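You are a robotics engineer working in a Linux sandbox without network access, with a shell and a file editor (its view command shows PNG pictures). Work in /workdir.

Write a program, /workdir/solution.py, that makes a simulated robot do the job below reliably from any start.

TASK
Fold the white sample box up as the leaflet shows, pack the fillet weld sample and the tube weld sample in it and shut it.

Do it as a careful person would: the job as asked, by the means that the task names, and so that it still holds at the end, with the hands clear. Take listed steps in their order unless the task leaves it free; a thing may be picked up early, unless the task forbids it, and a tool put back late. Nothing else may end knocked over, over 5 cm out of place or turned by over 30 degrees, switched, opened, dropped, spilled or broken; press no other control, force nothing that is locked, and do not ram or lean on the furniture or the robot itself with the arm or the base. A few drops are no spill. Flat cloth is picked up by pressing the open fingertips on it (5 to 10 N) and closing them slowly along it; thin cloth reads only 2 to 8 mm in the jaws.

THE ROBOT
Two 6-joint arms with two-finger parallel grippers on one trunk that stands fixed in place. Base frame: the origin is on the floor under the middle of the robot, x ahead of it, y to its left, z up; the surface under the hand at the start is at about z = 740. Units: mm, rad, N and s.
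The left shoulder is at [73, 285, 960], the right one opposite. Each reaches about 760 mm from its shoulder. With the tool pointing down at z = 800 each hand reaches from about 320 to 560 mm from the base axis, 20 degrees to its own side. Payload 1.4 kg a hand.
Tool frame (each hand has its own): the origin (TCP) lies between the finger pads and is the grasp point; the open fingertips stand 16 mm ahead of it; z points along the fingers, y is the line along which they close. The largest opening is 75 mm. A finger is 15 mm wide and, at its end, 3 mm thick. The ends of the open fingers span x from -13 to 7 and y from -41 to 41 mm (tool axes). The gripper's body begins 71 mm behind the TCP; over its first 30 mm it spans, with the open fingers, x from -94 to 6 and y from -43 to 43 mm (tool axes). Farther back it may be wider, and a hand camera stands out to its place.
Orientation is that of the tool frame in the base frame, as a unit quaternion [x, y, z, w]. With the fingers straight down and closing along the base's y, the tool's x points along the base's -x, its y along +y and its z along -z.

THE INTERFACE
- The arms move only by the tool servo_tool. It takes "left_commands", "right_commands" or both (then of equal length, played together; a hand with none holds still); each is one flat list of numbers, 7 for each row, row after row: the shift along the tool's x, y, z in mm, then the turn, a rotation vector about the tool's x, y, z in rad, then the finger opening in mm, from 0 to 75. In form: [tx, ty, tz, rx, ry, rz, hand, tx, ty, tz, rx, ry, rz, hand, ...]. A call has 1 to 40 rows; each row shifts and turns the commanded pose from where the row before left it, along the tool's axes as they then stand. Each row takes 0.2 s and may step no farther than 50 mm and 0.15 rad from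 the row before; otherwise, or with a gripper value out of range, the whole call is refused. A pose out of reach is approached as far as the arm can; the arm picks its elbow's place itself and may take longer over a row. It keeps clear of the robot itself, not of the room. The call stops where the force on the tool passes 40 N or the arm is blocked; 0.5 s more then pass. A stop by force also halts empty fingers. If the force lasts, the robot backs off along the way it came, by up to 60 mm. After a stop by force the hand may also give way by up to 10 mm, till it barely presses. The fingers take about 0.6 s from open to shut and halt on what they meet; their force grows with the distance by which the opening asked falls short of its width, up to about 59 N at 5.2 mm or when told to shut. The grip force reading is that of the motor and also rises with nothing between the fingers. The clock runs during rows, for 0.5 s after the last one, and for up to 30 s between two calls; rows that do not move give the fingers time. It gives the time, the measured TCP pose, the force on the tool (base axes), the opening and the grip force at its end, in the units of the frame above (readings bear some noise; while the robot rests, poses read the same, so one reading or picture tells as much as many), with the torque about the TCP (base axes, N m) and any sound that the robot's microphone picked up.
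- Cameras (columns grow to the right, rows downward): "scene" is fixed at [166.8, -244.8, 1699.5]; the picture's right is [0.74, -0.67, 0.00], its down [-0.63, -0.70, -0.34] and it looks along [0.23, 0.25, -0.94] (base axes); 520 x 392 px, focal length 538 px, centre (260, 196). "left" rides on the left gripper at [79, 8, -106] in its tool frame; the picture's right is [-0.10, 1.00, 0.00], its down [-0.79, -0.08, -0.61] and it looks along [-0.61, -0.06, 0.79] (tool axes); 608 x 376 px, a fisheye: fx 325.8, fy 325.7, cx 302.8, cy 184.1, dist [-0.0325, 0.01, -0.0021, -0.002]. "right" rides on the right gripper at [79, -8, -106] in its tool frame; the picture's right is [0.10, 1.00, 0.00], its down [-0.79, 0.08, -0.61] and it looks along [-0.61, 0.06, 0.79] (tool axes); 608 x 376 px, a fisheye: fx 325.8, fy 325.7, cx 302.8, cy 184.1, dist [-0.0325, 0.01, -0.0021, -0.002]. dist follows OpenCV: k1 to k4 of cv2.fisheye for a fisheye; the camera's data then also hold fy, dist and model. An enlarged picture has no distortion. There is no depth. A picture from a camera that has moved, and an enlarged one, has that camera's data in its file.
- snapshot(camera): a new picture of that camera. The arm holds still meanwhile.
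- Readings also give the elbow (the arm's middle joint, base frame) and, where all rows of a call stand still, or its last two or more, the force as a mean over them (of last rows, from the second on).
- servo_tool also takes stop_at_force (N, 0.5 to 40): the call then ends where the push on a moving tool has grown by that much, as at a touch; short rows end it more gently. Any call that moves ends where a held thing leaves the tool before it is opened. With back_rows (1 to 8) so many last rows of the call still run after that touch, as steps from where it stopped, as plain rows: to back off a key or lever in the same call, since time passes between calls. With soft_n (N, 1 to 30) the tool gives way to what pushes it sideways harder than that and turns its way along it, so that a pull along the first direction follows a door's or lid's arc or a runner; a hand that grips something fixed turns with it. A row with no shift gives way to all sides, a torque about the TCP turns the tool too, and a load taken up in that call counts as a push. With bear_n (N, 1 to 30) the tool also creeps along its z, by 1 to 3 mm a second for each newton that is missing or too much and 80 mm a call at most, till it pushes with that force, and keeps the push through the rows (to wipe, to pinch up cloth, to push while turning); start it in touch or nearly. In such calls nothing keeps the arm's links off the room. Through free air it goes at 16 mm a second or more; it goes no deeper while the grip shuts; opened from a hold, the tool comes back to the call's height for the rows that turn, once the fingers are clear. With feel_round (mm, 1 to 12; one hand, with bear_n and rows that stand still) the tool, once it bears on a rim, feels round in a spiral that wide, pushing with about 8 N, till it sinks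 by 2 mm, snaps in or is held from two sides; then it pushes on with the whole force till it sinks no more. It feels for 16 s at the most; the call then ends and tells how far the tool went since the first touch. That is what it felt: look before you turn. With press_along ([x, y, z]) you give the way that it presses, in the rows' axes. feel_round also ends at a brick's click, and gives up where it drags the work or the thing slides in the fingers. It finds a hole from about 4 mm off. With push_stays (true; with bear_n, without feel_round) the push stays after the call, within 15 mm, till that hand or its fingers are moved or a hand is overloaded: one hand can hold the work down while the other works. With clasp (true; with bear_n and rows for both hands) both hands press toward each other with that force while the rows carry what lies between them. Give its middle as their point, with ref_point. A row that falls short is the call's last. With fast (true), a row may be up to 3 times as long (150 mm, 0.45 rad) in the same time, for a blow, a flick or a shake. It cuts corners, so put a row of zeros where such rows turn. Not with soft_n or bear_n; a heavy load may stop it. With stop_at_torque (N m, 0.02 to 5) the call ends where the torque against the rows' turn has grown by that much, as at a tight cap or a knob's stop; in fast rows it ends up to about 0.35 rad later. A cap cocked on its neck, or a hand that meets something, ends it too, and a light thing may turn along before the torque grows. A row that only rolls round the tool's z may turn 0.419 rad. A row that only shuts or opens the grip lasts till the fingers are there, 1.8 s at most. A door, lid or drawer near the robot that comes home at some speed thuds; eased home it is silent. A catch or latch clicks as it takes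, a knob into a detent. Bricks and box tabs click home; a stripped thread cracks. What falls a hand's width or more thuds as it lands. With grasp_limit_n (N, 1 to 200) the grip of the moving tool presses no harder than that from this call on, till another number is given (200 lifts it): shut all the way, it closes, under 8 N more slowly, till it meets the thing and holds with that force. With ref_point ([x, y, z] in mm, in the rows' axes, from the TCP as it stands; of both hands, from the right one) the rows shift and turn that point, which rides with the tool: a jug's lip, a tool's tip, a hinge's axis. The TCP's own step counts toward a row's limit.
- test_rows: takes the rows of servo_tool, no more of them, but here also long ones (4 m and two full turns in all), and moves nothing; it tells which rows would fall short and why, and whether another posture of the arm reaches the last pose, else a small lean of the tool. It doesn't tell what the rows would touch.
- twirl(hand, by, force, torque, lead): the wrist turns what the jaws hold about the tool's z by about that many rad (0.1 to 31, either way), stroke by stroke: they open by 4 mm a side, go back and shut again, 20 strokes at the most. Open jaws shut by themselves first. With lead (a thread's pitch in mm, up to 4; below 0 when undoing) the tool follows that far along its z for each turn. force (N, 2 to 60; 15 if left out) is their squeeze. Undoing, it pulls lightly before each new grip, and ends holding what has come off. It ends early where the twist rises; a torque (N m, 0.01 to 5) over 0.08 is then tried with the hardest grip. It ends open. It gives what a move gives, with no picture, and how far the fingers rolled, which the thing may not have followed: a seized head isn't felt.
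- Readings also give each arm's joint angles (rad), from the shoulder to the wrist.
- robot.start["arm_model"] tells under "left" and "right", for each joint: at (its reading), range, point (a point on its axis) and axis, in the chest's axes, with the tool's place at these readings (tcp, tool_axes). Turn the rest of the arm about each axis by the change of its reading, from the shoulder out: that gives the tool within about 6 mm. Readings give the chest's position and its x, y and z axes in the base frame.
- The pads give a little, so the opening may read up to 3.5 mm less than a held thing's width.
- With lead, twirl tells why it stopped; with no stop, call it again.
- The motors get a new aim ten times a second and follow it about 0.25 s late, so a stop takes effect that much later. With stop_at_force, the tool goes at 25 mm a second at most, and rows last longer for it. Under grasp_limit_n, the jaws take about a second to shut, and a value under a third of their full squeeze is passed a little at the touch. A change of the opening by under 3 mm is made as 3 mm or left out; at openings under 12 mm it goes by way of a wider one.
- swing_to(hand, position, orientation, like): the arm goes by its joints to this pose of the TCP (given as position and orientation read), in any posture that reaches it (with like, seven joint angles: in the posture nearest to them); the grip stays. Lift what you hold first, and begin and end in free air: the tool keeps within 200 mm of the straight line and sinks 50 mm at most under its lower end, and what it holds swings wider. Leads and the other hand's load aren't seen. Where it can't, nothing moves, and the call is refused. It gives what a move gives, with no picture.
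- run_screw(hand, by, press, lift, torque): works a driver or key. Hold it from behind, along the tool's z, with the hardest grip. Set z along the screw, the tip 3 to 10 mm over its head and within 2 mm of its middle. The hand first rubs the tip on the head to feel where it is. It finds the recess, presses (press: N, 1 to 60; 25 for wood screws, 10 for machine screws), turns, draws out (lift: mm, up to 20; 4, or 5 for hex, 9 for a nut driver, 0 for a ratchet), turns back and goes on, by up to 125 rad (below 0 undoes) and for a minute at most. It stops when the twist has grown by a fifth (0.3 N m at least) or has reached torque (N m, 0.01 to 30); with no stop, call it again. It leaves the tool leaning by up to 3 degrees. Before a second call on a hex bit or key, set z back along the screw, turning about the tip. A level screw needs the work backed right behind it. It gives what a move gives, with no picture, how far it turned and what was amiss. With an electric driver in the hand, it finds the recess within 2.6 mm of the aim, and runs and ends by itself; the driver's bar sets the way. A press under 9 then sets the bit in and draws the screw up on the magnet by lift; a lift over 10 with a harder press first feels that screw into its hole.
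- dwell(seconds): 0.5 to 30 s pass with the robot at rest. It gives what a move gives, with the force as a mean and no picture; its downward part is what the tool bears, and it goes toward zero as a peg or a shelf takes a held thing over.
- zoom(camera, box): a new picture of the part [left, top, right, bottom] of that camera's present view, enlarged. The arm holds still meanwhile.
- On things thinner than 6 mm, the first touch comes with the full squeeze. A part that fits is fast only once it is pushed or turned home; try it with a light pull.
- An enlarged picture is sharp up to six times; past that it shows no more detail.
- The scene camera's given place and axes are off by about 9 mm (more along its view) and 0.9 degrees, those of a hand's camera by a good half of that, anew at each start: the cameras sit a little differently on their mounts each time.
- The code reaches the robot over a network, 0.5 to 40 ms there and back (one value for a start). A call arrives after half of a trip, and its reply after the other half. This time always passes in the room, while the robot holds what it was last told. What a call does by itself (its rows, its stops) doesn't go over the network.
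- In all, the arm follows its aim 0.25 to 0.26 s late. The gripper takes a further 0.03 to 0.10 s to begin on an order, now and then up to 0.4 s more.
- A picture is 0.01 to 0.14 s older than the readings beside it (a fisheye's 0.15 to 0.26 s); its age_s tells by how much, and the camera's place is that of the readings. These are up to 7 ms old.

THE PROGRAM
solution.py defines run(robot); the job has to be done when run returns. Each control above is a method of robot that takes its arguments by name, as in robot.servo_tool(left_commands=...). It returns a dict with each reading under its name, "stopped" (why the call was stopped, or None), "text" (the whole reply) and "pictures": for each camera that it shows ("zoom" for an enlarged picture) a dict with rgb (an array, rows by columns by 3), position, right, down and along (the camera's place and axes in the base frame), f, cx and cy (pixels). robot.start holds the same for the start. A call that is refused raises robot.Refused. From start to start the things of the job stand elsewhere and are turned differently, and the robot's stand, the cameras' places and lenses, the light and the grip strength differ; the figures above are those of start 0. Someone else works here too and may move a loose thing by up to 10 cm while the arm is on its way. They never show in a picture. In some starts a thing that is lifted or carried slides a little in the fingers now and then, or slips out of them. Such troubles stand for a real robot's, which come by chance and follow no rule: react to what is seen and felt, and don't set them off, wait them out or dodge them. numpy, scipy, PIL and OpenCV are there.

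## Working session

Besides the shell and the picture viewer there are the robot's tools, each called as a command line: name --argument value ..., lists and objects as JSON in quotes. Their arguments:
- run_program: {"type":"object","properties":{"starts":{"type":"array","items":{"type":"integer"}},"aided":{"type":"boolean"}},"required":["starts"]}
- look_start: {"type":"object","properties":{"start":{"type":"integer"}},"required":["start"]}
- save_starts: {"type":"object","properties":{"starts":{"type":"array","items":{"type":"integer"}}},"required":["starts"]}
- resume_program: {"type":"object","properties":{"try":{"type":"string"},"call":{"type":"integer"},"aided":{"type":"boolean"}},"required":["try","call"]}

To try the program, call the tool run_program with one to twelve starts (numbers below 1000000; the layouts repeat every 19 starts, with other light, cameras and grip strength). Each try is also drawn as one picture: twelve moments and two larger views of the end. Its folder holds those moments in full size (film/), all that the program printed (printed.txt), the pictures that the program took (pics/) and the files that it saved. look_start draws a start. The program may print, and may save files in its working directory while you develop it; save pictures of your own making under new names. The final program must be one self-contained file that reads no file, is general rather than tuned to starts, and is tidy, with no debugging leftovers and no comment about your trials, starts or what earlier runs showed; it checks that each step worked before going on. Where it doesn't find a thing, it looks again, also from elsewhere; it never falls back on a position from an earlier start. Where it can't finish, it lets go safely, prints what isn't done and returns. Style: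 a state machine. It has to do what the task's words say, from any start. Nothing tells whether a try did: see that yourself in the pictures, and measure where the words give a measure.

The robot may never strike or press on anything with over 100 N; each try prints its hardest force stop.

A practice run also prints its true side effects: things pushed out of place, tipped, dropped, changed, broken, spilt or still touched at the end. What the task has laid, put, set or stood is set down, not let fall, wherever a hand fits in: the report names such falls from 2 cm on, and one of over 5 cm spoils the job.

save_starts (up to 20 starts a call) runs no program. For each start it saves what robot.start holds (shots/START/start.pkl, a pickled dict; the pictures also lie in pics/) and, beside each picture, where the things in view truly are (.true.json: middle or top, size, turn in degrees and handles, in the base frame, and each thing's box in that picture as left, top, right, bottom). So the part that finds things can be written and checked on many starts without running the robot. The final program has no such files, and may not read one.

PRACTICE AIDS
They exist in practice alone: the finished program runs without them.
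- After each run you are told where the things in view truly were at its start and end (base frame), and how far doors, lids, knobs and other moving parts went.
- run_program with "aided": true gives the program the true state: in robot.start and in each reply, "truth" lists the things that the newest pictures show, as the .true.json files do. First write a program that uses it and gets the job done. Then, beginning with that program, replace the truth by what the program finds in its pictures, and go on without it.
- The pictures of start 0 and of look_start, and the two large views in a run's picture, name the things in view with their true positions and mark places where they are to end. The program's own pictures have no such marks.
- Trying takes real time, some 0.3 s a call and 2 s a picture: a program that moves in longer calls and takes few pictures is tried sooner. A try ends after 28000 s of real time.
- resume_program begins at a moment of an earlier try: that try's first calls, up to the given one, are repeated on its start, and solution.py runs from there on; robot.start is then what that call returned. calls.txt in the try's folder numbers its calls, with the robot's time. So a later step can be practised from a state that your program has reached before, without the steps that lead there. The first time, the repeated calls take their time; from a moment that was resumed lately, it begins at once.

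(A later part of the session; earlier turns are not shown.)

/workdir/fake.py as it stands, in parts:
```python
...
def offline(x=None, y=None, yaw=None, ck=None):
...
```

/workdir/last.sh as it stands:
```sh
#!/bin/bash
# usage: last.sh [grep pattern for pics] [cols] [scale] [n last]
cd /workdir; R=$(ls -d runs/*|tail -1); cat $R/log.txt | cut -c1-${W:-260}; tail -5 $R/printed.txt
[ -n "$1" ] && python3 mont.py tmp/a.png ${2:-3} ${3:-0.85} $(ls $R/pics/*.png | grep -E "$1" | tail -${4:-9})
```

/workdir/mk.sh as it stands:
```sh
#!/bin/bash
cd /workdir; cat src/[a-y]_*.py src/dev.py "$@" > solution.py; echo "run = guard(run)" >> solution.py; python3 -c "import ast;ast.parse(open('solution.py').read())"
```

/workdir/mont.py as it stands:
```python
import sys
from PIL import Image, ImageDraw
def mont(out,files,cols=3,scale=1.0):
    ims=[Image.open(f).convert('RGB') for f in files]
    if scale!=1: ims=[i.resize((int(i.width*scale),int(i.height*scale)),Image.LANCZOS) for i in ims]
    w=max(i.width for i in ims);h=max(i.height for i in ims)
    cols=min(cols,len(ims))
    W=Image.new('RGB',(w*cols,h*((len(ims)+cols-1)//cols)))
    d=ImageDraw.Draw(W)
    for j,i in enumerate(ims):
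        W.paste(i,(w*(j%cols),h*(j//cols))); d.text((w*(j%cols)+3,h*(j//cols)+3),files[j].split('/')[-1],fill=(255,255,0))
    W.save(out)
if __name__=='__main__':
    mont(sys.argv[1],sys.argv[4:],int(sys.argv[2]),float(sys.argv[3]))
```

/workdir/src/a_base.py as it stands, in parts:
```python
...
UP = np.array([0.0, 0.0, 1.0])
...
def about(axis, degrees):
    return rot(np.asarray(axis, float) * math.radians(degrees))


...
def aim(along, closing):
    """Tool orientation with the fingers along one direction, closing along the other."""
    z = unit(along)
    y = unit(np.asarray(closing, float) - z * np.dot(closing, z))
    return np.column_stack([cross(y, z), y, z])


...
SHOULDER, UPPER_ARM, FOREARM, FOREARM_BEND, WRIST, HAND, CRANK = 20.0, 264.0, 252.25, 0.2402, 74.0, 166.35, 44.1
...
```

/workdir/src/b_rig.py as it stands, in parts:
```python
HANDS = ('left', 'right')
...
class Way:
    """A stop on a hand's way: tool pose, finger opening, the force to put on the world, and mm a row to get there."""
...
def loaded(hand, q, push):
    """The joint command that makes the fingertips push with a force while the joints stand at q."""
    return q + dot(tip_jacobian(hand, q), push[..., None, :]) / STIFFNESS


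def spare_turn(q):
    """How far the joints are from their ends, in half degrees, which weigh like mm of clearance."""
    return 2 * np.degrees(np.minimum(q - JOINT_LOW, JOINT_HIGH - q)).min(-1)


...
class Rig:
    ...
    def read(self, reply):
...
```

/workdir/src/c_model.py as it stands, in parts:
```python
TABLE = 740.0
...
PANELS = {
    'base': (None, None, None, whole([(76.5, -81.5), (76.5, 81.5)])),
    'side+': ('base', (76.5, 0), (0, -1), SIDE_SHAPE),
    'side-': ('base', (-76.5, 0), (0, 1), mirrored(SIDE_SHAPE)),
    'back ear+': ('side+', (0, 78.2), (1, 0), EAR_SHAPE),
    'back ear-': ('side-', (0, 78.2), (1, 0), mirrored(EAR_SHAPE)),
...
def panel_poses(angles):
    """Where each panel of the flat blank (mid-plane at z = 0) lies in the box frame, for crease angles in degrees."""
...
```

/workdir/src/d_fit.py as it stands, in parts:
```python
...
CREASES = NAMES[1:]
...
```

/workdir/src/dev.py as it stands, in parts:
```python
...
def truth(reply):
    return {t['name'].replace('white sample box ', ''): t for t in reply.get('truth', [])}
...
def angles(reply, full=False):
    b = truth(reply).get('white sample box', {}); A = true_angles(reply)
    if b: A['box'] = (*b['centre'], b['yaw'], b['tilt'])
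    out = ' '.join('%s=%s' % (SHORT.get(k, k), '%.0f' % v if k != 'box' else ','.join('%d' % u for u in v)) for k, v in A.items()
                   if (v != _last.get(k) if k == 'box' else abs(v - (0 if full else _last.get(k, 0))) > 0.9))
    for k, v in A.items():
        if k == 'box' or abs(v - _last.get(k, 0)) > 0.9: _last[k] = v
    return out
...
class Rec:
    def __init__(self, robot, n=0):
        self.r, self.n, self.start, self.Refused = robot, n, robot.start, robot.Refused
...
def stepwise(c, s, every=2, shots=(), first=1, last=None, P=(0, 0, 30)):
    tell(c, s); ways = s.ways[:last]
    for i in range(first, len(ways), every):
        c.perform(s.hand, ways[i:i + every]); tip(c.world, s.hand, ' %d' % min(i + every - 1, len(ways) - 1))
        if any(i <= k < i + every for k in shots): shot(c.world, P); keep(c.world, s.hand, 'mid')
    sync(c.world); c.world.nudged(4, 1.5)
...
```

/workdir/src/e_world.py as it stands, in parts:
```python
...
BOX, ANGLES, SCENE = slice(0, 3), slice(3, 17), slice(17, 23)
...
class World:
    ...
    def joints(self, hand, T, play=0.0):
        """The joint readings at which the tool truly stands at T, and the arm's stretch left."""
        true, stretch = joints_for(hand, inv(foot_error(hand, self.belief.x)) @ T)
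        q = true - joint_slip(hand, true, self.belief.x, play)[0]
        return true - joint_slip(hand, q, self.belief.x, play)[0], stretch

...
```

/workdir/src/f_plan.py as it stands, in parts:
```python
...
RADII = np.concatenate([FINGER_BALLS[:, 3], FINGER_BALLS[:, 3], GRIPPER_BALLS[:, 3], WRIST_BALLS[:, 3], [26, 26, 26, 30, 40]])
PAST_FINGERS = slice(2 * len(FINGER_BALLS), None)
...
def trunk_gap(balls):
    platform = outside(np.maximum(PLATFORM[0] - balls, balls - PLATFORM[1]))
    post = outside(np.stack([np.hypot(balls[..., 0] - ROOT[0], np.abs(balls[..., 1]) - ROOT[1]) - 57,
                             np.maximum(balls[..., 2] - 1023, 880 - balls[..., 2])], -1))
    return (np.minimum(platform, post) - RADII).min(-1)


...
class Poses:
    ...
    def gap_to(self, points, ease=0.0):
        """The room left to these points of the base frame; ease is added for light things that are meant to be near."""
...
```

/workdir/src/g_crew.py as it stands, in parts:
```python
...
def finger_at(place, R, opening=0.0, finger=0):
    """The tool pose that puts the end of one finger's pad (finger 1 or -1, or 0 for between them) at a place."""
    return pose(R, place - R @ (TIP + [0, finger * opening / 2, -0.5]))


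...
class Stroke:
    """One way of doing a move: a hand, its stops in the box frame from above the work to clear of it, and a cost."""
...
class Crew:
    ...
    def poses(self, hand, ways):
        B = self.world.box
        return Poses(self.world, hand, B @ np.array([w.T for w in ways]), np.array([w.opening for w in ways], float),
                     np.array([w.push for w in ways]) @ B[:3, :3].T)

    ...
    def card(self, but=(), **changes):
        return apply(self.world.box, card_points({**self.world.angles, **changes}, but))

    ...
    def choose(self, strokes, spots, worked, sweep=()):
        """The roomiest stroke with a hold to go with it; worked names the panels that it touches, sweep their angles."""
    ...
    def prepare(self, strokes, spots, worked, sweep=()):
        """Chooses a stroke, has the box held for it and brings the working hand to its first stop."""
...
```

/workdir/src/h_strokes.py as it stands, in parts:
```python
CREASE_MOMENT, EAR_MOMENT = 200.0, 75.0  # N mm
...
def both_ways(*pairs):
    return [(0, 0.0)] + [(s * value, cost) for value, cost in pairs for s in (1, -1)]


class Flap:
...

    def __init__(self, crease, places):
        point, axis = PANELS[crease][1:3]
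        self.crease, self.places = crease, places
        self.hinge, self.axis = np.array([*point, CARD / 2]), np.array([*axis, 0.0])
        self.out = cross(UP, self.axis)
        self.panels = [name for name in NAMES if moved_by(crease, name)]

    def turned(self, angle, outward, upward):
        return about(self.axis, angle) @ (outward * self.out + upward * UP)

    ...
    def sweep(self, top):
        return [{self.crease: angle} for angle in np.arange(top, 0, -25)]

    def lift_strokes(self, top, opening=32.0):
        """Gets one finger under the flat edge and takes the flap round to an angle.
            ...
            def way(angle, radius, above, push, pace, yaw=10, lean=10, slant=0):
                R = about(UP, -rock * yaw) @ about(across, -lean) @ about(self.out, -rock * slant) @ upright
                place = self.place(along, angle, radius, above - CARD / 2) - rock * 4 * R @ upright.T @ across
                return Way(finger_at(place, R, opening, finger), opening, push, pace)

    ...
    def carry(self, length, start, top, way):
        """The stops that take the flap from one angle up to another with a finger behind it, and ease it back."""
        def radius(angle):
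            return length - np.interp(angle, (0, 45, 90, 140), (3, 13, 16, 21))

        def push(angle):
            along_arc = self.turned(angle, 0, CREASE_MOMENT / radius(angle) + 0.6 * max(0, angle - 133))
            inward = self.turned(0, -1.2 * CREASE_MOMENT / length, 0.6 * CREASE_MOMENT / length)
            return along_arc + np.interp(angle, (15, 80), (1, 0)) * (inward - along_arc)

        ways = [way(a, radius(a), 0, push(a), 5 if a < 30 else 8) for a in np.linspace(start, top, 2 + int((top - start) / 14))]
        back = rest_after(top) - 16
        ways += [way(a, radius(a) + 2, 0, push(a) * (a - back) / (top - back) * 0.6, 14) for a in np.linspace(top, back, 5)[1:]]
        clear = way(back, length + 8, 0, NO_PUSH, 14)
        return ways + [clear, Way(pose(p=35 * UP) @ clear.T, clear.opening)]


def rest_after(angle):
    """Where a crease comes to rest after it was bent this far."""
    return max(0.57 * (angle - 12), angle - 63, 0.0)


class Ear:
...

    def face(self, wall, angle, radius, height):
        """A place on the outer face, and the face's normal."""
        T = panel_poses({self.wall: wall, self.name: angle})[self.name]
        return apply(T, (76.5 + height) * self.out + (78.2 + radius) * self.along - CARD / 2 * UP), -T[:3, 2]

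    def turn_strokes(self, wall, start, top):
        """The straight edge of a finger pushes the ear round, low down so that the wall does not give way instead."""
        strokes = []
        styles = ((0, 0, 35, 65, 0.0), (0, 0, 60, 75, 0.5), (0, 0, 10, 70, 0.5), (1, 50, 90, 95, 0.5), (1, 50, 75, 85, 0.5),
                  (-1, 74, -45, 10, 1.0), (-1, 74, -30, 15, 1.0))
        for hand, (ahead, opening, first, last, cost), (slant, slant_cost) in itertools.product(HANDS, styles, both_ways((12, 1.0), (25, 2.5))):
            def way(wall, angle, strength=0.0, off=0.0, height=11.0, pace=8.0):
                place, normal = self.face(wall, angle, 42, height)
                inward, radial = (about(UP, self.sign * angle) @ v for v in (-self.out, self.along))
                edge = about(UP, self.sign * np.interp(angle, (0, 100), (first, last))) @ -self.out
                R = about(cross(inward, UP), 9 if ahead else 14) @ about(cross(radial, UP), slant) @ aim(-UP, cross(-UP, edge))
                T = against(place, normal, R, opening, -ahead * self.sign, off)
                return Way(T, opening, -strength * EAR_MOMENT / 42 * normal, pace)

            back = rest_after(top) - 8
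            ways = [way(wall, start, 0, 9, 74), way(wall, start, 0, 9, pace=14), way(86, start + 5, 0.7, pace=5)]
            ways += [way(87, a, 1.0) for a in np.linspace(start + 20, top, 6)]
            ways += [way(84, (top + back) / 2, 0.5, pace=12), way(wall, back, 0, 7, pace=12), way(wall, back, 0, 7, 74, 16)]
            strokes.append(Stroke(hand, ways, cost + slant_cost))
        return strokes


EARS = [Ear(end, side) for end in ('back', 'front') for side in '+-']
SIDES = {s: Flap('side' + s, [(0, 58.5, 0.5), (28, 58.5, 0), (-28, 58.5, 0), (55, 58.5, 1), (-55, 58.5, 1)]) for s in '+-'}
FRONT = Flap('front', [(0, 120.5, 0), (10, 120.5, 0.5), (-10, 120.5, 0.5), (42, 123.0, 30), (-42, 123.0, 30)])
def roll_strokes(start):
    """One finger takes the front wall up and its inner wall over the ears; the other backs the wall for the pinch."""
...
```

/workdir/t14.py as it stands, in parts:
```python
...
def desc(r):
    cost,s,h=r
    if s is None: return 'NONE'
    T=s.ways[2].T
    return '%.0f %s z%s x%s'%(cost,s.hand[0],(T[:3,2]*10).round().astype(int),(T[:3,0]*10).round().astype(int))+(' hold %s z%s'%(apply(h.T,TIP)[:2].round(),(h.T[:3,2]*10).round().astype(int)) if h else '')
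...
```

```bash
cd /workdir && W=150 ./last.sh "left|right" 4 0.6 8
```

```text
  look 96 left  share 0.69 seen 292 moved [ 0.3 -0.4  0.9] boxerr [ 1.6 -1.2  0. ]
  look 100 right  share 0.83 seen 182 moved [ 0.6 -0.5  0.2] boxerr [ 0.8 -0.3 -0.1]
stroke right z[  2   0 -10] x[5 9 1] hold [35. 20.] z[  0   0 -10] felt [  0.   0. -21.]
 4 r tip [ -60.3 -117.2   14.8] w 0 miss [-3 -2 -1] felt [1 0 1] | S+=62 S-=84 be+=51 be-=49 fe+=50 fe-=36 box=353,23,741,42,0
 8 r tip [-36.1 -75.3  15.9] w 0 miss [ 2 -4 -1] felt [ 0  1 -1] | S-=78 fe-=101
 11 r tip [ -91.3 -125.1   81.2] w 0 miss [-1  0 -1] felt [0 0 1] | S-=74 fe-=50
CKPT frontear- call 103 S+=62 S-=74 be+=51 be-=49 fe+=50 fe-=50
  look 107 left  share 0.70 seen 337 moved [-0.2  0.1 -0.2] boxerr [-0.7  0.   0. ]
  RESEED, share 0.55
  look 111 right  share 0.55 seen 232 moved [ 0.4 -0.2  0.9] boxerr [-0.1  0.4  0.1]
stroke right z[  0   2 -10] x[-10  -2   0] hold [25. 45.] z[  0   0 -10] felt [  0.  -0. -23.]
 5 r tip [  -3.  -184.5    4.7] w 32 miss [-3 -2 -2] felt [ 0  2 -3] | 
 10 r tip [   1.5 -183.7   15. ] w 32 miss [-5  3 -1] felt [0 2 1] | F=4 T=2 I=1
 15 r tip [   1.6 -108.3  104.5] w 32 miss [-5  1 -4] felt [0 2 0] | S+=61 S-=60 fe+=70 fe-=70 F=56 T=12 I=11
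 20 r tip [  -2.4 -172.3   45. ] w 32 miss [-1  1  1] felt [0 0 0] | S+=62 fe+=50 fe-=50 F=28 T=1 I=1
 22 r tip [  -2.3 -185.5   84.9] w 32 miss [-1  1  2] felt [0 0 0] | 
CKPT front call 116 S+=62 S-=61 be+=51 be-=48 fe+=50 fe-=50 F=28 T=1 I=1
  look 120 left  share 0.78 seen 357 moved [-0.4  0.4 -0.2] boxerr [-0.8  0.2 -0. ]
  RESEED, share 0.47
  look 124 right  share 0.48 seen 225 moved [-0.1  0.1  0.2] boxerr [-0.1 -0.   0.2]
CKPT preroll call 124 S+=62 S-=61 be+=51 be-=48 fe+=50 fe-=50 F=28 T=1 I=1
stroke right z[  2   2 -10] x[-10   0  -2] hold [ 0. 55.] z[  0  -3 -10] felt [  1.   0. -24.]
 1 r tip [  -0.3 -205.8   45.9] w 66 miss [ 0 -1  1] felt [0 0 1] | 
 2 r tip [   1.1 -160.3   94. ] w 66 miss [-1  7 -3] felt [0 2 0] | fe+=62 fe-=62 F=45 T=5 I=4
 3 r tip [   1.5 -117.6  109. ] w 66 miss [-1 -2 -3] felt [ 0  2 -1] | S+=60 fe+=75 fe-=75 F=65 T=9 I=8 box=353,24,741,42,0
 4 r tip [  0.6 -78.2 109.7] w 66 miss [-1 -7  1] felt [0 1 0] | fe+=87 fe-=87 F=86
 5 r tip [  0.6 -56.7 107. ] w 66 miss [-1 -6  0] felt [ 0  2 -1] | fe+=105 fe-=105 F=97
 6 r tip [ -0.3 -47.   98.4] w 66 miss [ 0 -1 -2] felt [ 0  1 -4] | S+=62 S-=62 fe+=113 fe-=113 F=100 T=14 I=13
 7 r tip [ -0.7 -36.8  85.1] w 66 miss [ 1 -1 -3] felt [ 0  0 -7] | S+=63 S-=63 fe+=124 fe-=124 F=102 T=30 I=15
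 8 r tip [ -0.8 -30.1  73.9] w 66 miss [ 1 -1 -7] felt [  1  -1 -12] | S+=67 S-=67 fe+=137 fe-=137 F=104 T=40 I=20
 9 r tip [ -0.4 -31.4  70.1] w 66 miss [  1  -3 -17] felt [  3  -1 -17] | S+=69 S-=69 fe+=142 fe-=142 I=24
 10 r tip [ -0.1 -28.6  68.1] w 46 miss [  0  -9 -22] felt [  5  -1 -20] | S+=70 S-=70 fe+=145 fe-=145 T=42 I=27
 11 r tip [  2.6 -32.5  58.3] w 39 miss [ -2 -12 -21] felt [  6  -1 -18] | S+=69 S-=69 fe+=158 fe-=158 F=105 T=57 I=26
   !! call 139 servo_tool stopped in row 3 (right hand): the held thing left the tool; the commanded pose is now the measured one :: stopped in row 3 
 12 r tip [  8.3 -44.1  43.5] w 29 miss [0 0 0] felt [0 0 0] | S+=64 S-=63 fe+=172 fe-=172 F=107 T=101 I=19
 13 r tip [  8.7 -55.2  41.6] w 22 miss [ -8  -6 -15] felt [ 2 -1 -6] | S+=61 S-=61 fe+=171 fe-=171 F=102 T=119 I=17
 14 r tip [  8.8 -74.1  41.8] w 11 miss [ -8   2 -17] felt [  3   0 -10] | fe+=164 fe-=164 F=83 T=161 I=-7
 15 r tip [  9.3 -72.6  41.9] w 11 miss [ -9   1 -17] felt [  4   3 -12] | 
 16 r tip [  8.7 -74.1  41.8] w 11 miss [ -8   2 -17] felt [ 1  0 -9] | 
 17 r tip [  9.3 -65.5  36.4] w 32 miss [ -9   3 -12] felt [ 1  1 -5] | fe+=156 fe-=156 F=68 T=142 I=4
 18 r tip [  3.9 -65.3 103.6] w 32 miss [-4  3 -4] felt [ 0  1 -1] | fe+=99 fe-=99 F=60 T=92 I=0
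CKPT roll call 148 S+=62 S-=61 be+=51 be-=48 fe+=99 fe-=99 F=60 T=92
```

```bash
cd /workdir
python3 - <<'EOF'
p='src/h_strokes.py'; s=open(p).read()
s=s.replace('''        styles = ((0, 0, 35, 65, 0.0), (0, 0, 60, 75, 0.5), (0, 0, 10, 70, 0.5), (1, 50, 90, 95, 0.5), (1, 50, 75, 85, 0.5),
                  (-1, 74, -45, 10, 1.0), (-1, 74, -30, 15, 1.0))''','''        styles = ((0, 0, 40, -40, 0.0), (0, 0, 60, -20, 0.5), (0, 0, 10, -40, 0.5), (1, 50, 95, -5, 0.5), (1, 50, 75, -15, 0.5),
                  (-1, 74, -40, -90, 1.0), (-1, 74, -25, -85, 1.0), (-1, 74, 30, -85, 1.0))''')
s=s.replace("edge = about(UP, self.sign * np.interp(angle, (0, 100), (first, last))) @ -self.out","edge = about(UP, self.sign * np.interp(angle, (start, top), (first, last))) @ inward")
s=s.replace('''            back = rest_after(top) - 8
            ways = [way(wall, start, 0, 9, 74), way(wall, start, 0, 9, pace=14), way(86, start + 5, 0.7, pace=5)]
            ways += [way(87, a, 1.0) for a in np.linspace(start + 20, top, 6)]
            ways += [way(84, (top + back) / 2, 0.5, pace=12), way(wall, back, 0, 7, pace=12), way(wall, back, 0, 7, 74, 16)]''','''            back = rest_after(top) - 8
            ways = [way(wall, start, 0, 9, 74), way(wall, start, 0, 9, pace=14), way(88, start + 5, 0.7, pace=5)]
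            ways += [way(np.interp(a, (90, 150), (88, 82)), a, 1.0) for a in np.linspace(start + 20, top, 2 + int((top - start) / 22))]
            ways += [way(84, (top + back) / 2, 0.5, pace=12), way(84, back, 0, 7, pace=12), way(84, back, 0, 7, 74, 16)]''')
s=s.replace('''            return length - np.interp(angle, (0, 45, 90, 140), (3, 13, 16, 21))''','''            return length - np.interp(angle, (0, 45, 90, 140), (3, 13, 16, 16))''')
s=s.replace('''            along_arc = self.turned(angle, 0, CREASE_MOMENT / radius(angle) + 0.6 * max(0, angle - 133))''','''            along_arc = self.turned(angle, 0, CREASE_MOMENT / radius(angle)) + self.turned(170, 0, self.wedge * max(0, angle - 133))''')
s=s.replace('''    def __init__(self, crease, places):
        point, axis = PANELS[crease][1:3]
        self.crease, self.places = crease, places''','''    def __init__(self, crease, places, wedge=0.0):
        point, axis = PANELS[crease][1:3]
        self.crease, self.places, self.wedge = crease, places, wedge''')
s=s.replace("(55, 58.5, 1), (-55, 58.5, 1)]) for s in '+-'}","(55, 58.5, 1), (-55, 58.5, 1)], 1.15) for s in '+-'}")
s=s.replace('''        ways = [way(a, radius(a), 0, push(a), 5 if a < 30 else 8) for a in np.linspace(start, top, 2 + int((top - start) / 14))]
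        back = rest_after(top) - 16
        ways += [way(a, radius(a) + 2, 0, push(a) * (a - back) / (top - back) * 0.6, 14) for a in np.linspace(top, back, 5)[1:]]''','''        angles = np.union1d(np.arange(start, min(top, 127), 14), np.linspace(min(top, 133), top, 3))
        ways = [way(a, radius(a), 0, push(a), 5 if a < 30 else 8) for a in angles]
        back = rest_after(top) - 16
        ways += [way(a, radius(a) + 2, 0, push(a) * (a - back) / (top - back) * 0.6, 14) for a in np.linspace(top, back, 5)[1:]]''')
open(p,'w').write(s)
p='src/dev.py'; s=open(p).read()
s+='''def samples_clutter(w, reply):
    pts = []
    for n, t in truth(reply).items():
        if 'weld sample' in n: pts += [np.array(t['centre']) + [dx, dy, 10] for dx in (-30, 0, 30) for dy in (-30, 0, 30)]
    w.clutter = np.array(pts).reshape(-1, 3)
def ear(c, e, top, every=4):
    n, w = e.name, c.world; spots = [(-e.out[0] * x, -e.along[1] * y, y / 60) for x in (-20, 10, 35) for y in (20, 55, 105)]
    stepwise(c, c.prepare(e.turn_strokes(w.angles[e.wall], w.angles[n], top), spots, [n], [{n: a} for a in (45, 90, 135) if a < top]), every)
'''
open(p,'w').write(s)
EOF
cat > t17.py <<'EOF'
exec(open('t14.py').read().split("if __name__")[0])
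w.belief.x[:3]=[float(sys.argv[1]),float(sys.argv[2]),math.radians(float(sys.argv[3]))]
A={'side+':85,'side-':85}
for e in EARS:
    n=e.name;spots=[(-e.out[0]*x,-e.along[1]*y,y/60) for x in (-20,10,35) for y in (20,55,105)]
    for a,b in ((-10,158),(-10,102),(50,158)):
        A[n]=a; w.belief.x[ANGLES]=[A.get(k,0) for k in CREASES]
        print(n,a,b,desc(c.choose(e.turn_strokes(85,a,b),spots,[n],[{n:k} for k in (45,90,135) if k<b])))
    A[n]=92
EOF
python3 t17.py 372 14 37; python3 t17.py 345 14 37 | tail -6
```

```text
back ear+ -10 158 NONE
back ear+ -10 102 13 l z[-2 -4 -9] x[-7  7 -2] hold [ -35. -105.] z[  0   0 -10]
back ear+ 50 158 NONE
back ear- -10 158 NONE
back ear- -10 102 23 l z[  2   0 -10] x[7 7 1] hold [ -20. -105.] z[  0   0 -10]
back ear- 50 158 22 l z[  1  -1 -10] x[-8 -6  0] hold [ -20. -105.] z[  0   0 -10]
front ear+ -10 158 NONE
front ear+ -10 102 NONE
front ear+ 50 158 30 r z[ 3  4 -9] x[-2  9  3] hold [ 20. 105.] z[ -2  -3 -10]
front ear- -10 158 16 r z[ 1 -4 -9] x[ 1  9 -4] hold [ 10. 105.] z[  0  -3 -10]
front ear- -10 102 10 r z[ 3  2 -9] x[6 8 3] hold [ 10. 105.] z[  0  -3 -10]
front ear- 50 158 10 r z[  1   2 -10] x[ 0 10  2] hold [ 10. 105.] z[  0  -3 -10]
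front ear+ -10 158 NONE
front ear+ -10 102 NONE
front ear+ 50 158 27 r z[ 3  4 -9] x[-2  9  3] hold [ 20. 105.] z[ -2  -3 -10]
front ear- -10 158 16 r z[ 1 -4 -9] x[ 1  9 -4] hold [ 10. 105.] z[ -2  -3 -10]
front ear- -10 102 10 r z[ 3  2 -9] x[6 8 3] hold [ 10. 105.] z[ -2  -3 -10]
front ear- 50 158 10 r z[  1   2 -10] x[ 0 10  2] hold [ 10. 105.] z[ -2  -3 -10]
```

```bash
cd /workdir && cat > why.py <<'EOF'
exec(open('/workdir/fake.py').read())
def why(c, strokes, spots, worked, sweep=(), n=4):
    w=c.world; rows=[]; B=w.box; card=c.card(worked)
    for s in strokes:
        p=c.poses(s.hand,s.ways)
        asked=loaded(s.hand,p.q,np.array([x.push for x in s.ways])@B[:3,:3].T)
        parts=dict(stretch=4*w.joints(s.hand,p.T)[1],bend=np.degrees(np.minimum(p.q[:,2],asked[:,2])-FOREARM_BEND)-5,turn=spare_turn(p.q),turnA=spare_turn(asked)+4,trunk=np.minimum(trunk_gap(p.read),trunk_gap(p.asked))-3,
                   table=(p.true[:, :, 2] - RADII - TABLE)[:, PAST_FINGERS].min(1),card=p.gap_to(card,8))
        T=s.ways[2].T
        rows.append((-min(v.min() for v in parts.values()),'%s z%s x%s w%d '%(s.hand[0],(T[:3,2]*10).round().astype(int),(T[:3,0]*10).round().astype(int),s.ways[2].opening)+' '.join('%s %.0f@%d'%(k,v.min(),v.argmin()) for k,v in parts.items() if v.min()<25)))
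    for r in sorted(rows)[:n]: print('   ',r[1])
def state(w, **A): w.belief.x[ANGLES]=[A.get(k,0) for k in CREASES]
def show(c, *args):
    t=time.time(); r=c.choose(*args); print('%.0f'%r[0], desc(r[1], r[2]), '%.1fs'%(time.time()-t)); return r
EOF
cat > t17.py <<'EOF'
exec(open('why.py').read())
c,w,rig=offline(*map(float,sys.argv[1:4]))
A={'side+':85,'side-':85}
for e in EARS[::2]:
    n=e.name;spots=[(-e.out[0]*x,-e.along[1]*y,y/60) for x in (-20,10,35) for y in (20,55,105)]
    for a,b in ((-10,158),(-10,102),(50,158)):
        A[n]=a; state(w,**A); args=(e.turn_strokes(85,a,b),spots,[n],[{n:k} for k in (45,90,135) if k<b])
        print(n,a,b,end=' '); show(c,*args); why(c,*args)
    A[n]=92
EOF
python3 t17.py 350 14 37
```

```text
back ear+ -10 158 inf NONE 0.1s
    l z[-1  4 -9] x[-6  7  4] w74 turn -14@11 turnA -11@11 card -16@1
    l z[ -1   2 -10] x[-7  7  3] w74 turn -22@11 turnA -19@11 card -2@4
    l z[-1  4 -9] x[-8  5  3] w74 turn -24@11 turnA -21@11 card -11@2
    l z[-1  4 -9] x[-9 -3  0] w74 turn -24@11 turnA -21@11 card 14@7
back ear+ -10 102 14 l z[-2 -4 -9] x[-7  7 -2] hold [ -10. -105.] z[  0   0 -10] x[-5  9  0] 0.7s
    l z[-2 -4 -9] x[-7  7 -2] w74 trunk 17@5 card 19@1
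    l z[ -2  -2 -10] x[-7  7  0] w74 card 14@1
    l z[-2  4 -9] x[-9 -5  0] w0 turn 10@0 turnA 14@0 card 13@7
    l z[-2 -4 -9] x[-9  5 -1] w74 card 9@1
back ear+ 50 158 inf NONE 0.1s
    r z[ -1  -1 -10] x[ 6 -8  1] w50 stretch 12@0 bend 7@0 turn -13@8 turnA -9@8 card 18@8
    l z[-4  1 -9] x[-9 -2  4] w74 turn -14@8 turnA -11@8 card 1@2
    r z[  1  -2 -10] x[ 6 -8  2] w50 turn -22@8 turnA -18@8 trunk 19@2 card 8@6
    l z[ -3   0 -10] x[-9 -2  3] w74 turn -22@8 turnA -19@8 card -2@2
front ear+ -10 158 inf NONE 0.1s
    l z[ -2   0 -10] x[-7 -7  1] w74 stretch -53@14 bend -5@13 turn -19@14 turnA -15@14 card 4@13
    r z[-1 -4 -9] x[-1  9 -4] w50 stretch -53@14 bend -5@4 turn -52@14 turnA -48@14 card 16@11
    r z[ -1  -2 -10] x[-1 10 -2] w50 stretch -36@0 bend -5@0 turn -66@11 turnA -62@11 card 20@11
    l z[ -1  -2 -10] x[-7 -7  3] w74 stretch -88@14 bend -5@7 turn -22@14 turnA -18@14 card -2@4
front ear+ -10 102 inf NONE 0.1s
    l z[ -1  -2 -10] x[-6 -7  3] w74 stretch 20@9 bend 11@9 turn -2@1 turnA 2@1 card 1@8
    l z[ -1  -2 -10] x[-8 -5  2] w74 stretch 1@9 bend -1@9 turn -9@9 turnA -9@9 card -5@3
    l z[ -2   0 -10] x[-7 -7  1] w74 stretch -24@12 bend -5@12 turn -18@12 turnA -14@12 card 8@9
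    r z[ -1  -2 -10] x[-1 10 -2] w50 stretch -37@12 bend -5@0 turn -30@12 turnA -26@12 card 21@8
front ear+ 50 158 27 r z[ 3  4 -9] x[-2  9  3] hold [ 20. 105.] z[ -2  -3 -10] x[-8 -5  3] 0.5s
    r z[ 3  4 -9] x[-2  9  3] w74 card 16@5
    r z[ 3  4 -9] x[-9  3 -2] w74 card 6@6
    r z[ 3  4 -9] x[-9  5 -1] w74 card 5@5
    r z[  1   2 -10] x[-10   2   0] w74 stretch 6@0 bend 4@0 turn 10@0 turnA 14@0 card 4@1
```

```bash
cd /workdir && cp src/h_strokes.py tmp/h_strokes_push.py && python3 - <<'EOF'
p='src/h_strokes.py'; s=open(p).read()
a=s.index('    def face(self'); b=s.index('EARS = [')
s=s[:a]+'''    def turn_strokes(self, wall, start, tops):
        """The fingers take the ear loosely between them and turn with it."""
        strokes = []
        for hand, finger, (slant, slant_cost), top in itertools.product(HANDS, (1, -1), both_ways((14, 0.5), (28, 2.0)), tops):
            def way(wall, angle, opening=7.0, strength=0.0, height=36.0, pace=8.0):
                T = panel_poses({self.wall: wall, self.name: angle})[self.name]
                place = (76.5 + height) * self.out + (78.2 + 44) * self.along
                R = about(UP, slant) @ aim(-self.out, finger * UP)
                return Way(T @ finger_at(place, R), opening, T[:3, 2] * strength * EAR_MOMENT / 44, pace)

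            back = rest_after(top)
            ways = [way(wall, start, 34, height=80), way(wall, start, 34, pace=12), way(87, start, pace=6)]
            ways += [way(88, a, strength=0.7) for a in np.linspace(start + 12, top, 2 + int((top - start) / 22))]
            ways += [way(88, a, strength=0.3, pace=12) for a in np.linspace(top, back, 4)[1:3]]
            ways += [way(87, back, pace=12), way(87, back, 24), way(87, back, 24, height=80, pace=14)]
            strokes.append(Stroke(hand, ways, slant_cost + (max(tops) - top) / 4))
        return strokes


'''+s[b:]
open(p,'w').write(s)
EOF
cat > t17.py <<'EOF'
exec(open('why.py').read())
c,w,rig=offline(*map(float,sys.argv[1:4]))
A={'side+':85,'side-':85}
for e in EARS:
    n=e.name;spots=[(-e.out[0]*x,-e.along[1]*y,y/60) for x in (-20,10,35) for y in (20,55,105)]
    for a,b in ((-10,(154,)),(-10,(130,110,90)),(50,(154,))):
        A[n]=a; state(w,**A); args=(e.turn_strokes(85,a,b),spots,[n,e.wall],[{n:k} for k in (45,90,135) if k<max(b)])
        print(n,a,b,end=' '); r=show(c,*args)
        if r[0]>20: why(c,*args,n=2)
    A[n]=92
EOF
python3 t17.py 365 14 37
```

```text
back ear+ -10 (154,) inf NONE 0.0s
    l z[ 0  5 -9] x[2 9 5] w7 turn -8@11 turnA -4@11
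    l z[  0   2 -10] x[ 2 10  2] w7 turn -14@11 turnA -10@11
back ear+ -10 (130, 110, 90) 8 l z[ -1   0 -10] x[ 2 10  0] hold [-35. -55.] z[  0   3 -10] x[-10   0   0] 0.9s
back ear+ 50 (154,) inf NONE 0.2s
    r z[ 3 -3 -9] x[-7  6 -4] w7 trunk 14@2
    l z[-4  3 -9] x[-7  6  5] w7 turn -8@8 turnA -4@8
back ear- -10 (154,) inf NONE 0.3s
    r z[  0   2 -10] x[  2 -10  -2] w7 trunk 2@1
    r z[  1   0 -10] x[  2 -10   0] w7 trunk -17@1
back ear- -10 (130, 110, 90) 16 l z[  1   0 -10] x[-2 10  0] hold [-20. -55.] z[  2   3 -10] x[-10   0  -2] 0.4s
back ear- 50 (154,) 39 l z[ -1  -2 -10] x[-8 -6  2] hold [  35. -105.] z[ -2   3 -10] x[5 8 2] 0.7s
    r z[  1   0 -10] x[-8 -6  0] w7 
    r z[  2   2 -10] x[-7 -6 -3] w7 trunk 13@7
front ear+ -10 (154,) inf NONE 0.0s
    r z[ -1   0 -10] x[  2 -10   0] w7 stretch -62@0 bend -5@0 turn -12@0 turnA -8@0
    l z[  0  -2 -10] x[-2 10 -2] w7 stretch -85@0 bend -5@0 turn -107@11 turnA -103@11
front ear+ -10 (130, 110, 90) inf NONE 0.1s
    l z[ 0 -5 -9] x[-2  9 -5] w7 stretch 11@8 bend 7@8 turn -0@8 turnA 0@8
    l z[ 0 -5 -9] x[-2  9 -5] w7 stretch -36@9 bend -5@9 turn -29@9 turnA -28@9
front ear+ 50 (154,) 9 r z[  1   2 -10] x[-8 -6 -2] hold [ 20. 105.] z[  0  -3 -10] x[-9 -5  2] 0.3s
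front ear- -10 (154,) 8 r z[  1   0 -10] x[ 2 10  0] hold [ 10. 105.] z[  0  -3 -10] x[-9 -5  2] 0.4s
front ear- -10 (130, 110, 90) 8 r z[  1   0 -10] x[ 2 10  0] hold [ 10. 105.] z[  0  -3 -10] x[-9 -5  2] 0.8s
front ear- 50 (154,) 8 r z[  1   0 -10] x[-8  6  0] hold [ 10. 105.] z[  0  -3 -10] x[-9 -5  2] 0.4s
```

```bash
cd /workdir && cat > t18.py <<'EOF'
import os; os.environ['OMP_NUM_THREADS']='1'; os.environ['OPENBLAS_NUM_THREADS']='1'
exec(open('why.py').read())
def jobs():
    A={}
    for s,sg in (('+',1),('-',-1)):
        F=SIDES[s];spots=[(-sg*x,y,abs(y)/40) for x in (5,35) for y in (-60,-30,0,30,60)]
        yield 'S'+s,dict(A),(F.lift_strokes(152),spots,F.panels,F.sweep(140))
        A['side'+s]=85
    for e in EARS:
        n=e.name;spots=[(x,y,abs(y)/120) for x in (-30,30) for y in (-170,-50,0,50,180)]
        for a,b in ((-10,(154,130,110)),(55,(154,))):
            A[n]=a
            yield n[0]+n[-1]+str(1+(a>0)),dict(A),(e.turn_strokes(85,a,b),spots,[n,e.wall],[{n:k} for k in (45,90,135) if k<max(b)])
        A[n]=90
    yield 'F',dict(A),(FRONT.lift_strokes(80),[(x,y,0) for x in (-25,0,25) for y in (-30,10,45)],FRONT.panels,FRONT.sweep(80))
    A['front']=38
    yield 'R',dict(A),(roll_strokes(38),[(x,y,y/100) for x in (-35,0,35) for y in (15,35,55)],FRONT.panels+['front ear+','front ear-'],[{'front':90},{'front':90,'top':90}])
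if __name__=='__main__':
  c,w,rig=offline(0,0,0); J=list(jobs()); XS=(290,330,370,410,450)
  for yaw in map(float,sys.argv[1:]):
    print('yaw',yaw); print('     '+'|'.join('%-15s'%j[0] for j in J))
    for y in (180,90,0,-90,-180):
        line=[]
        for n,A,args in J:
            state(w,**A); cell=''
            for x in XS:
                w.belief.x[:3]=x,y,math.radians(yaw); r=c.choose(*args)
                cell+=' . ' if r[1] is None else '%2d%s'%(min(99,r[0]),r[1].hand[0])
            line.append(cell)
        print('%4d '%y+'|'.join(line),flush=True)
EOF
(python3 t18.py -30 0 > tmp/m1.txt &  python3 t18.py 30 60 > tmp/m2.txt; wait); cat tmp/m1.txt tmp/m2.txt
```

```text
yaw -30.0
     S+             |S-             |b+1            |b+2            |b-1            |b-2            |f+1            |f+2            |f-1            |f-2            |F              |R              
 180  8l 8l11l .  . | .  8l 7l 7l 8l|11l13l21l .  . | 9l 8l 7l 7l 7l| 9l 8l 7l 7l 7l| 9l 8l 7l 7l 7l|18r18r19r18l15l|14l13l11l 9l 9l| .  . 18r10l10l| . 12l11l10l10l|57r28r 6r 6r 8r|43r16r17r15r16r
  90  7l 7r .  .  . | .  8l 7l 7l 8l| 9l 7l 7l30l . | 9l 7l 7l 7l 9l| 9l 7l 7l 7l 7l| 9l 7l 7l 7l 7l|18r14r15r13r19r|13l30l13l14l10l| .  . 20r10l10l| . 17l11l10l10l|56r26r 6r 6r 6r|45r16r16r14r14r
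   0  8r 7r 7r11r . | .  8l 8l 8l 8l| 8l 7l .  .  . | 8l 7l 7l 8l17l| 8l 7l 7l 7l 7l| 8l 7l 7l 7l 7l|13r13r13r13r13r| . 33r . 26r . | .  . 30l12l10l|36r 8r 8r 7r 7r|55r25r 6r 6r 6r|42r16r15r14r14r
 -90  8r 7r 7r 7r . | .  . 15l 9l 8l|29l .  .  .  . | 7r 8r 8r .  . | 8l 7l 7l 7l 7l| 8l 7l 7l 7l 7l| 8r 8r 8r 8r 8r| 8r 8r 8r 9r 8r| .  . 30l11l10l|35r 7r 7r 7r 8r|54r25r 6r 7r 7r|42r17r15r15r15r
-180 11r 8r 7r 7r 9r| .  . 15l15l15l| .  .  .  .  . | 8r 8r 8r 8r . |24r19r18r18r18r| 8l 7l 7l 7l 9l| 7r 7r 7r 7r 8r| 7r 7r 7r 7r 8r| .  .  .  .  . |35r 7r 7r 8r 8r|56r26r 8r 8r11r|44r16r15r16r15r
yaw 0.0
     S+             |S-             |b+1            |b+2            |b-1            |b-2            |f+1            |f+2            |f-1            |f-2            |F              |R              
 180  9l 7l 6l .  . | .  . 23l 9l10l| 7l 7l 7l 7l 7l| 7l 7l 7l 7l 7l| . 15l 7l 7l 7l| 8l 7l 7l 7l 7l|15r20r24r .  . | 9l 8l 8l 8l10l| . 17l10l10l10l| 8r11l 8r 8r 9r|13r 8r 6r 6r 6r|18r15r14r15r15r
  90 11l 6l 6l .  . | .  . 23l 9l 9l| 7l 7l 7l 7l16l| 7l 7l 7l 7l 7l| . 24l 7l 7l 7l| 7l 7l 7l 7l 7l| 9r 7r12r16r . | 9r 7r 9l22l . | . 22l14l10l10l| 7r 7r 7r 7r 8r| 9r 9r 6r 6r 6r|21r16r15r15r12r
   0 20l10l20l .  . | .  . 25r 9l 9l| 7l 7l 7l 7l . | 7l 7l 7l 7l25l| . 28r21r16r16r| 7l 7l 7l 7l 7l| 7r 7r 7r 8r . | 7r 7r 7r 8r25r| . 32l30l16l16l| 7r 7r 7r 7r 7r|11r 8r 6r 6r 6r|23r16r15r15r14r
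 -90 11r 6r 6r .  . | .  . 23r 9r 9r| 9l 7l11l16l . | 8r 7l 9r14r . | . 22r14r10r10r| 7l 7l 7l 7l 7l| 7r 7r 7r 7r16r| 7r 7r 7r 7r 8r| . 24r 8r 8r 8r| 7r 7r 7r 7r 7r|11r 9r 7r 7r 6r|19r16r16r15r15r
-180  9r 7r 6r .  . | .  . 23r 9r10r|14l20l24l .  . | 8r 8r 8r 8r 9r| . 17r10r10r10r| 8l 9r 7l 7l 9l| 7r 7r 7r 7r 7r| 7r 7r 7r 7r 7r| . 15r 7r 7r 7r| 8r 7r 7r 7r 7r|10r 9r 9r 8r 8r|16r16r16r18r16r
yaw 30.0
     S+             |S-             |b+1            |b+2            |b-1            |b-2            |f+1            |f+2            |f-1            |f-2            |F              |R              
 180 11l 8l 7l 7l 9l| .  . 15r15r10r| 7l 7l 7l 7l 8l| 7l 7l 7l 7l 8l| .  .  .  .  . |35l 7l 7l 8l 8l| .  .  .  .  . | 8l 8l 8l 8l . |25l19l19l18l17l| 8r 8r 8r 8r 9r| 8r 7r36r .  . |20l18l15r12r12r
  90  8l 7l 7l 7l . | .  . 15r10r 8r| 8l 7l 7l 7l 8l| 8l 7l 7l 8l 8l| .  . 33r11r10r|36l 7l 7l 7l 8l|30r .  .  .  . | 8l 8l 8l .  . | 8r 7r 7r 7r 8r| 8r 7r 7r 7r 8r|13r10r 8r36r . |28l22r15r15r14r
   0  8l 7l 7l11l . | .  8r 8r 8r 8r|13l13l13l13l13l| . 32l . 25l . | .  . 28r 9r 9r|36l 8l 8l 7l 7l| 8r 7r .  .  . | 8r 7r 8r 8r18r| 8r 7r 7r 7r 7r| 8r 7r 7r 7r 7r|13r11r11r10r36r|32r18r19r16r17r
 -90  7r 7l .  .  . | .  8r 7r 7r 8r|18l14l15l13l18l|11r30r 9r10r10r| .  . 19l 9r 9r| . 15r 9r 8r 8r| 8r 7r 7r30r . | 8r 7r 7r 8r 9r| 8r 7r 7r 7r 7r| 8r 7r 7r 7r 7r|11r 9r 9r 8r27r|14r14r14r20r18r
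-180  8r 8r11r .  . | .  8r 7r 7r 8r|18l17l18l15r13r|11r11r11r 9r 9r| .  . 18l 9r 9r| . 11r11r 8r 8r|10r13r21r .  . | 8r 8r 7r 7r 8r| 8r 8r 7r 7r 7r| 8r 8r 7r 7r 7r|10r10r 9r 9r41r|14r14r14r20r22r
yaw 60.0
     S+             |S-             |b+1            |b+2            |b-1            |b-2            |f+1            |f+2            |f-1            |f-2            |F              |R              
 180  9l 9l 8l 7l 7l|10r 7r12r26r . |13l14l14l14l17l|12l12l19l26l32l| .  . 19l20r23l| . 34r10l10l10r|30l39l .  .  . | 8l 8l 8l 9l15l|10r10r10r 9r22l|10r10r10r 9r . |16l .  .  .  . |18l18l48l .  . 
  90  9l 9l 8l 7l 7l|10r 7r 7r10r12r|17l16l16l17l17l| .  . 27l46l . | .  . 16l12r 9r| . 38r27r 9r 8r|21l25l30l37l . |22l23l18l24l . |10r10r 8r 8r 9r|10r10r 8r 8r 9r|41r .  .  .  . |26l25r33r .  . 
   0 10l 8l 7l 7l 7l| 9r 7r 7r 7r 8r|23l20l18l17l17l|14l20l11l10l . | .  . 13l13l16r| . 32r27r 9r 8r|21l21l25l .  . | .  . 10r .  . |11r10r 8r 7r 8r|11r10r 8r 7r 8r|13r19r .  .  . |31r16r23r34r . 
 -90 17l 8l 8l 7l 8l|10r 8r 7r 7r 7r| .  .  . 37l12r| 8l 8l 7l 7l12r| .  . 13l14l21l| . 33r19r 9r 9r|21l28l .  .  . |16r11r 8r 9r . |11r11r 8r 7r 7r|11r11r 8r 7r 7r|10r10r38r .  . |15r14r19r27r42r
-180 18r19r24r29r40r|10r 8r 8r 7r 8r| . 41r44r11r10r| 8l 8l 7l 7l10r| .  .  .  .  . | . 45r17r12r10r| .  .  .  .  . |14r11r11r 7r . |24r11r10r11r13r|32r11r10r11r13r| 9r 9r14r48r . |14r13r18r29r39r
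```

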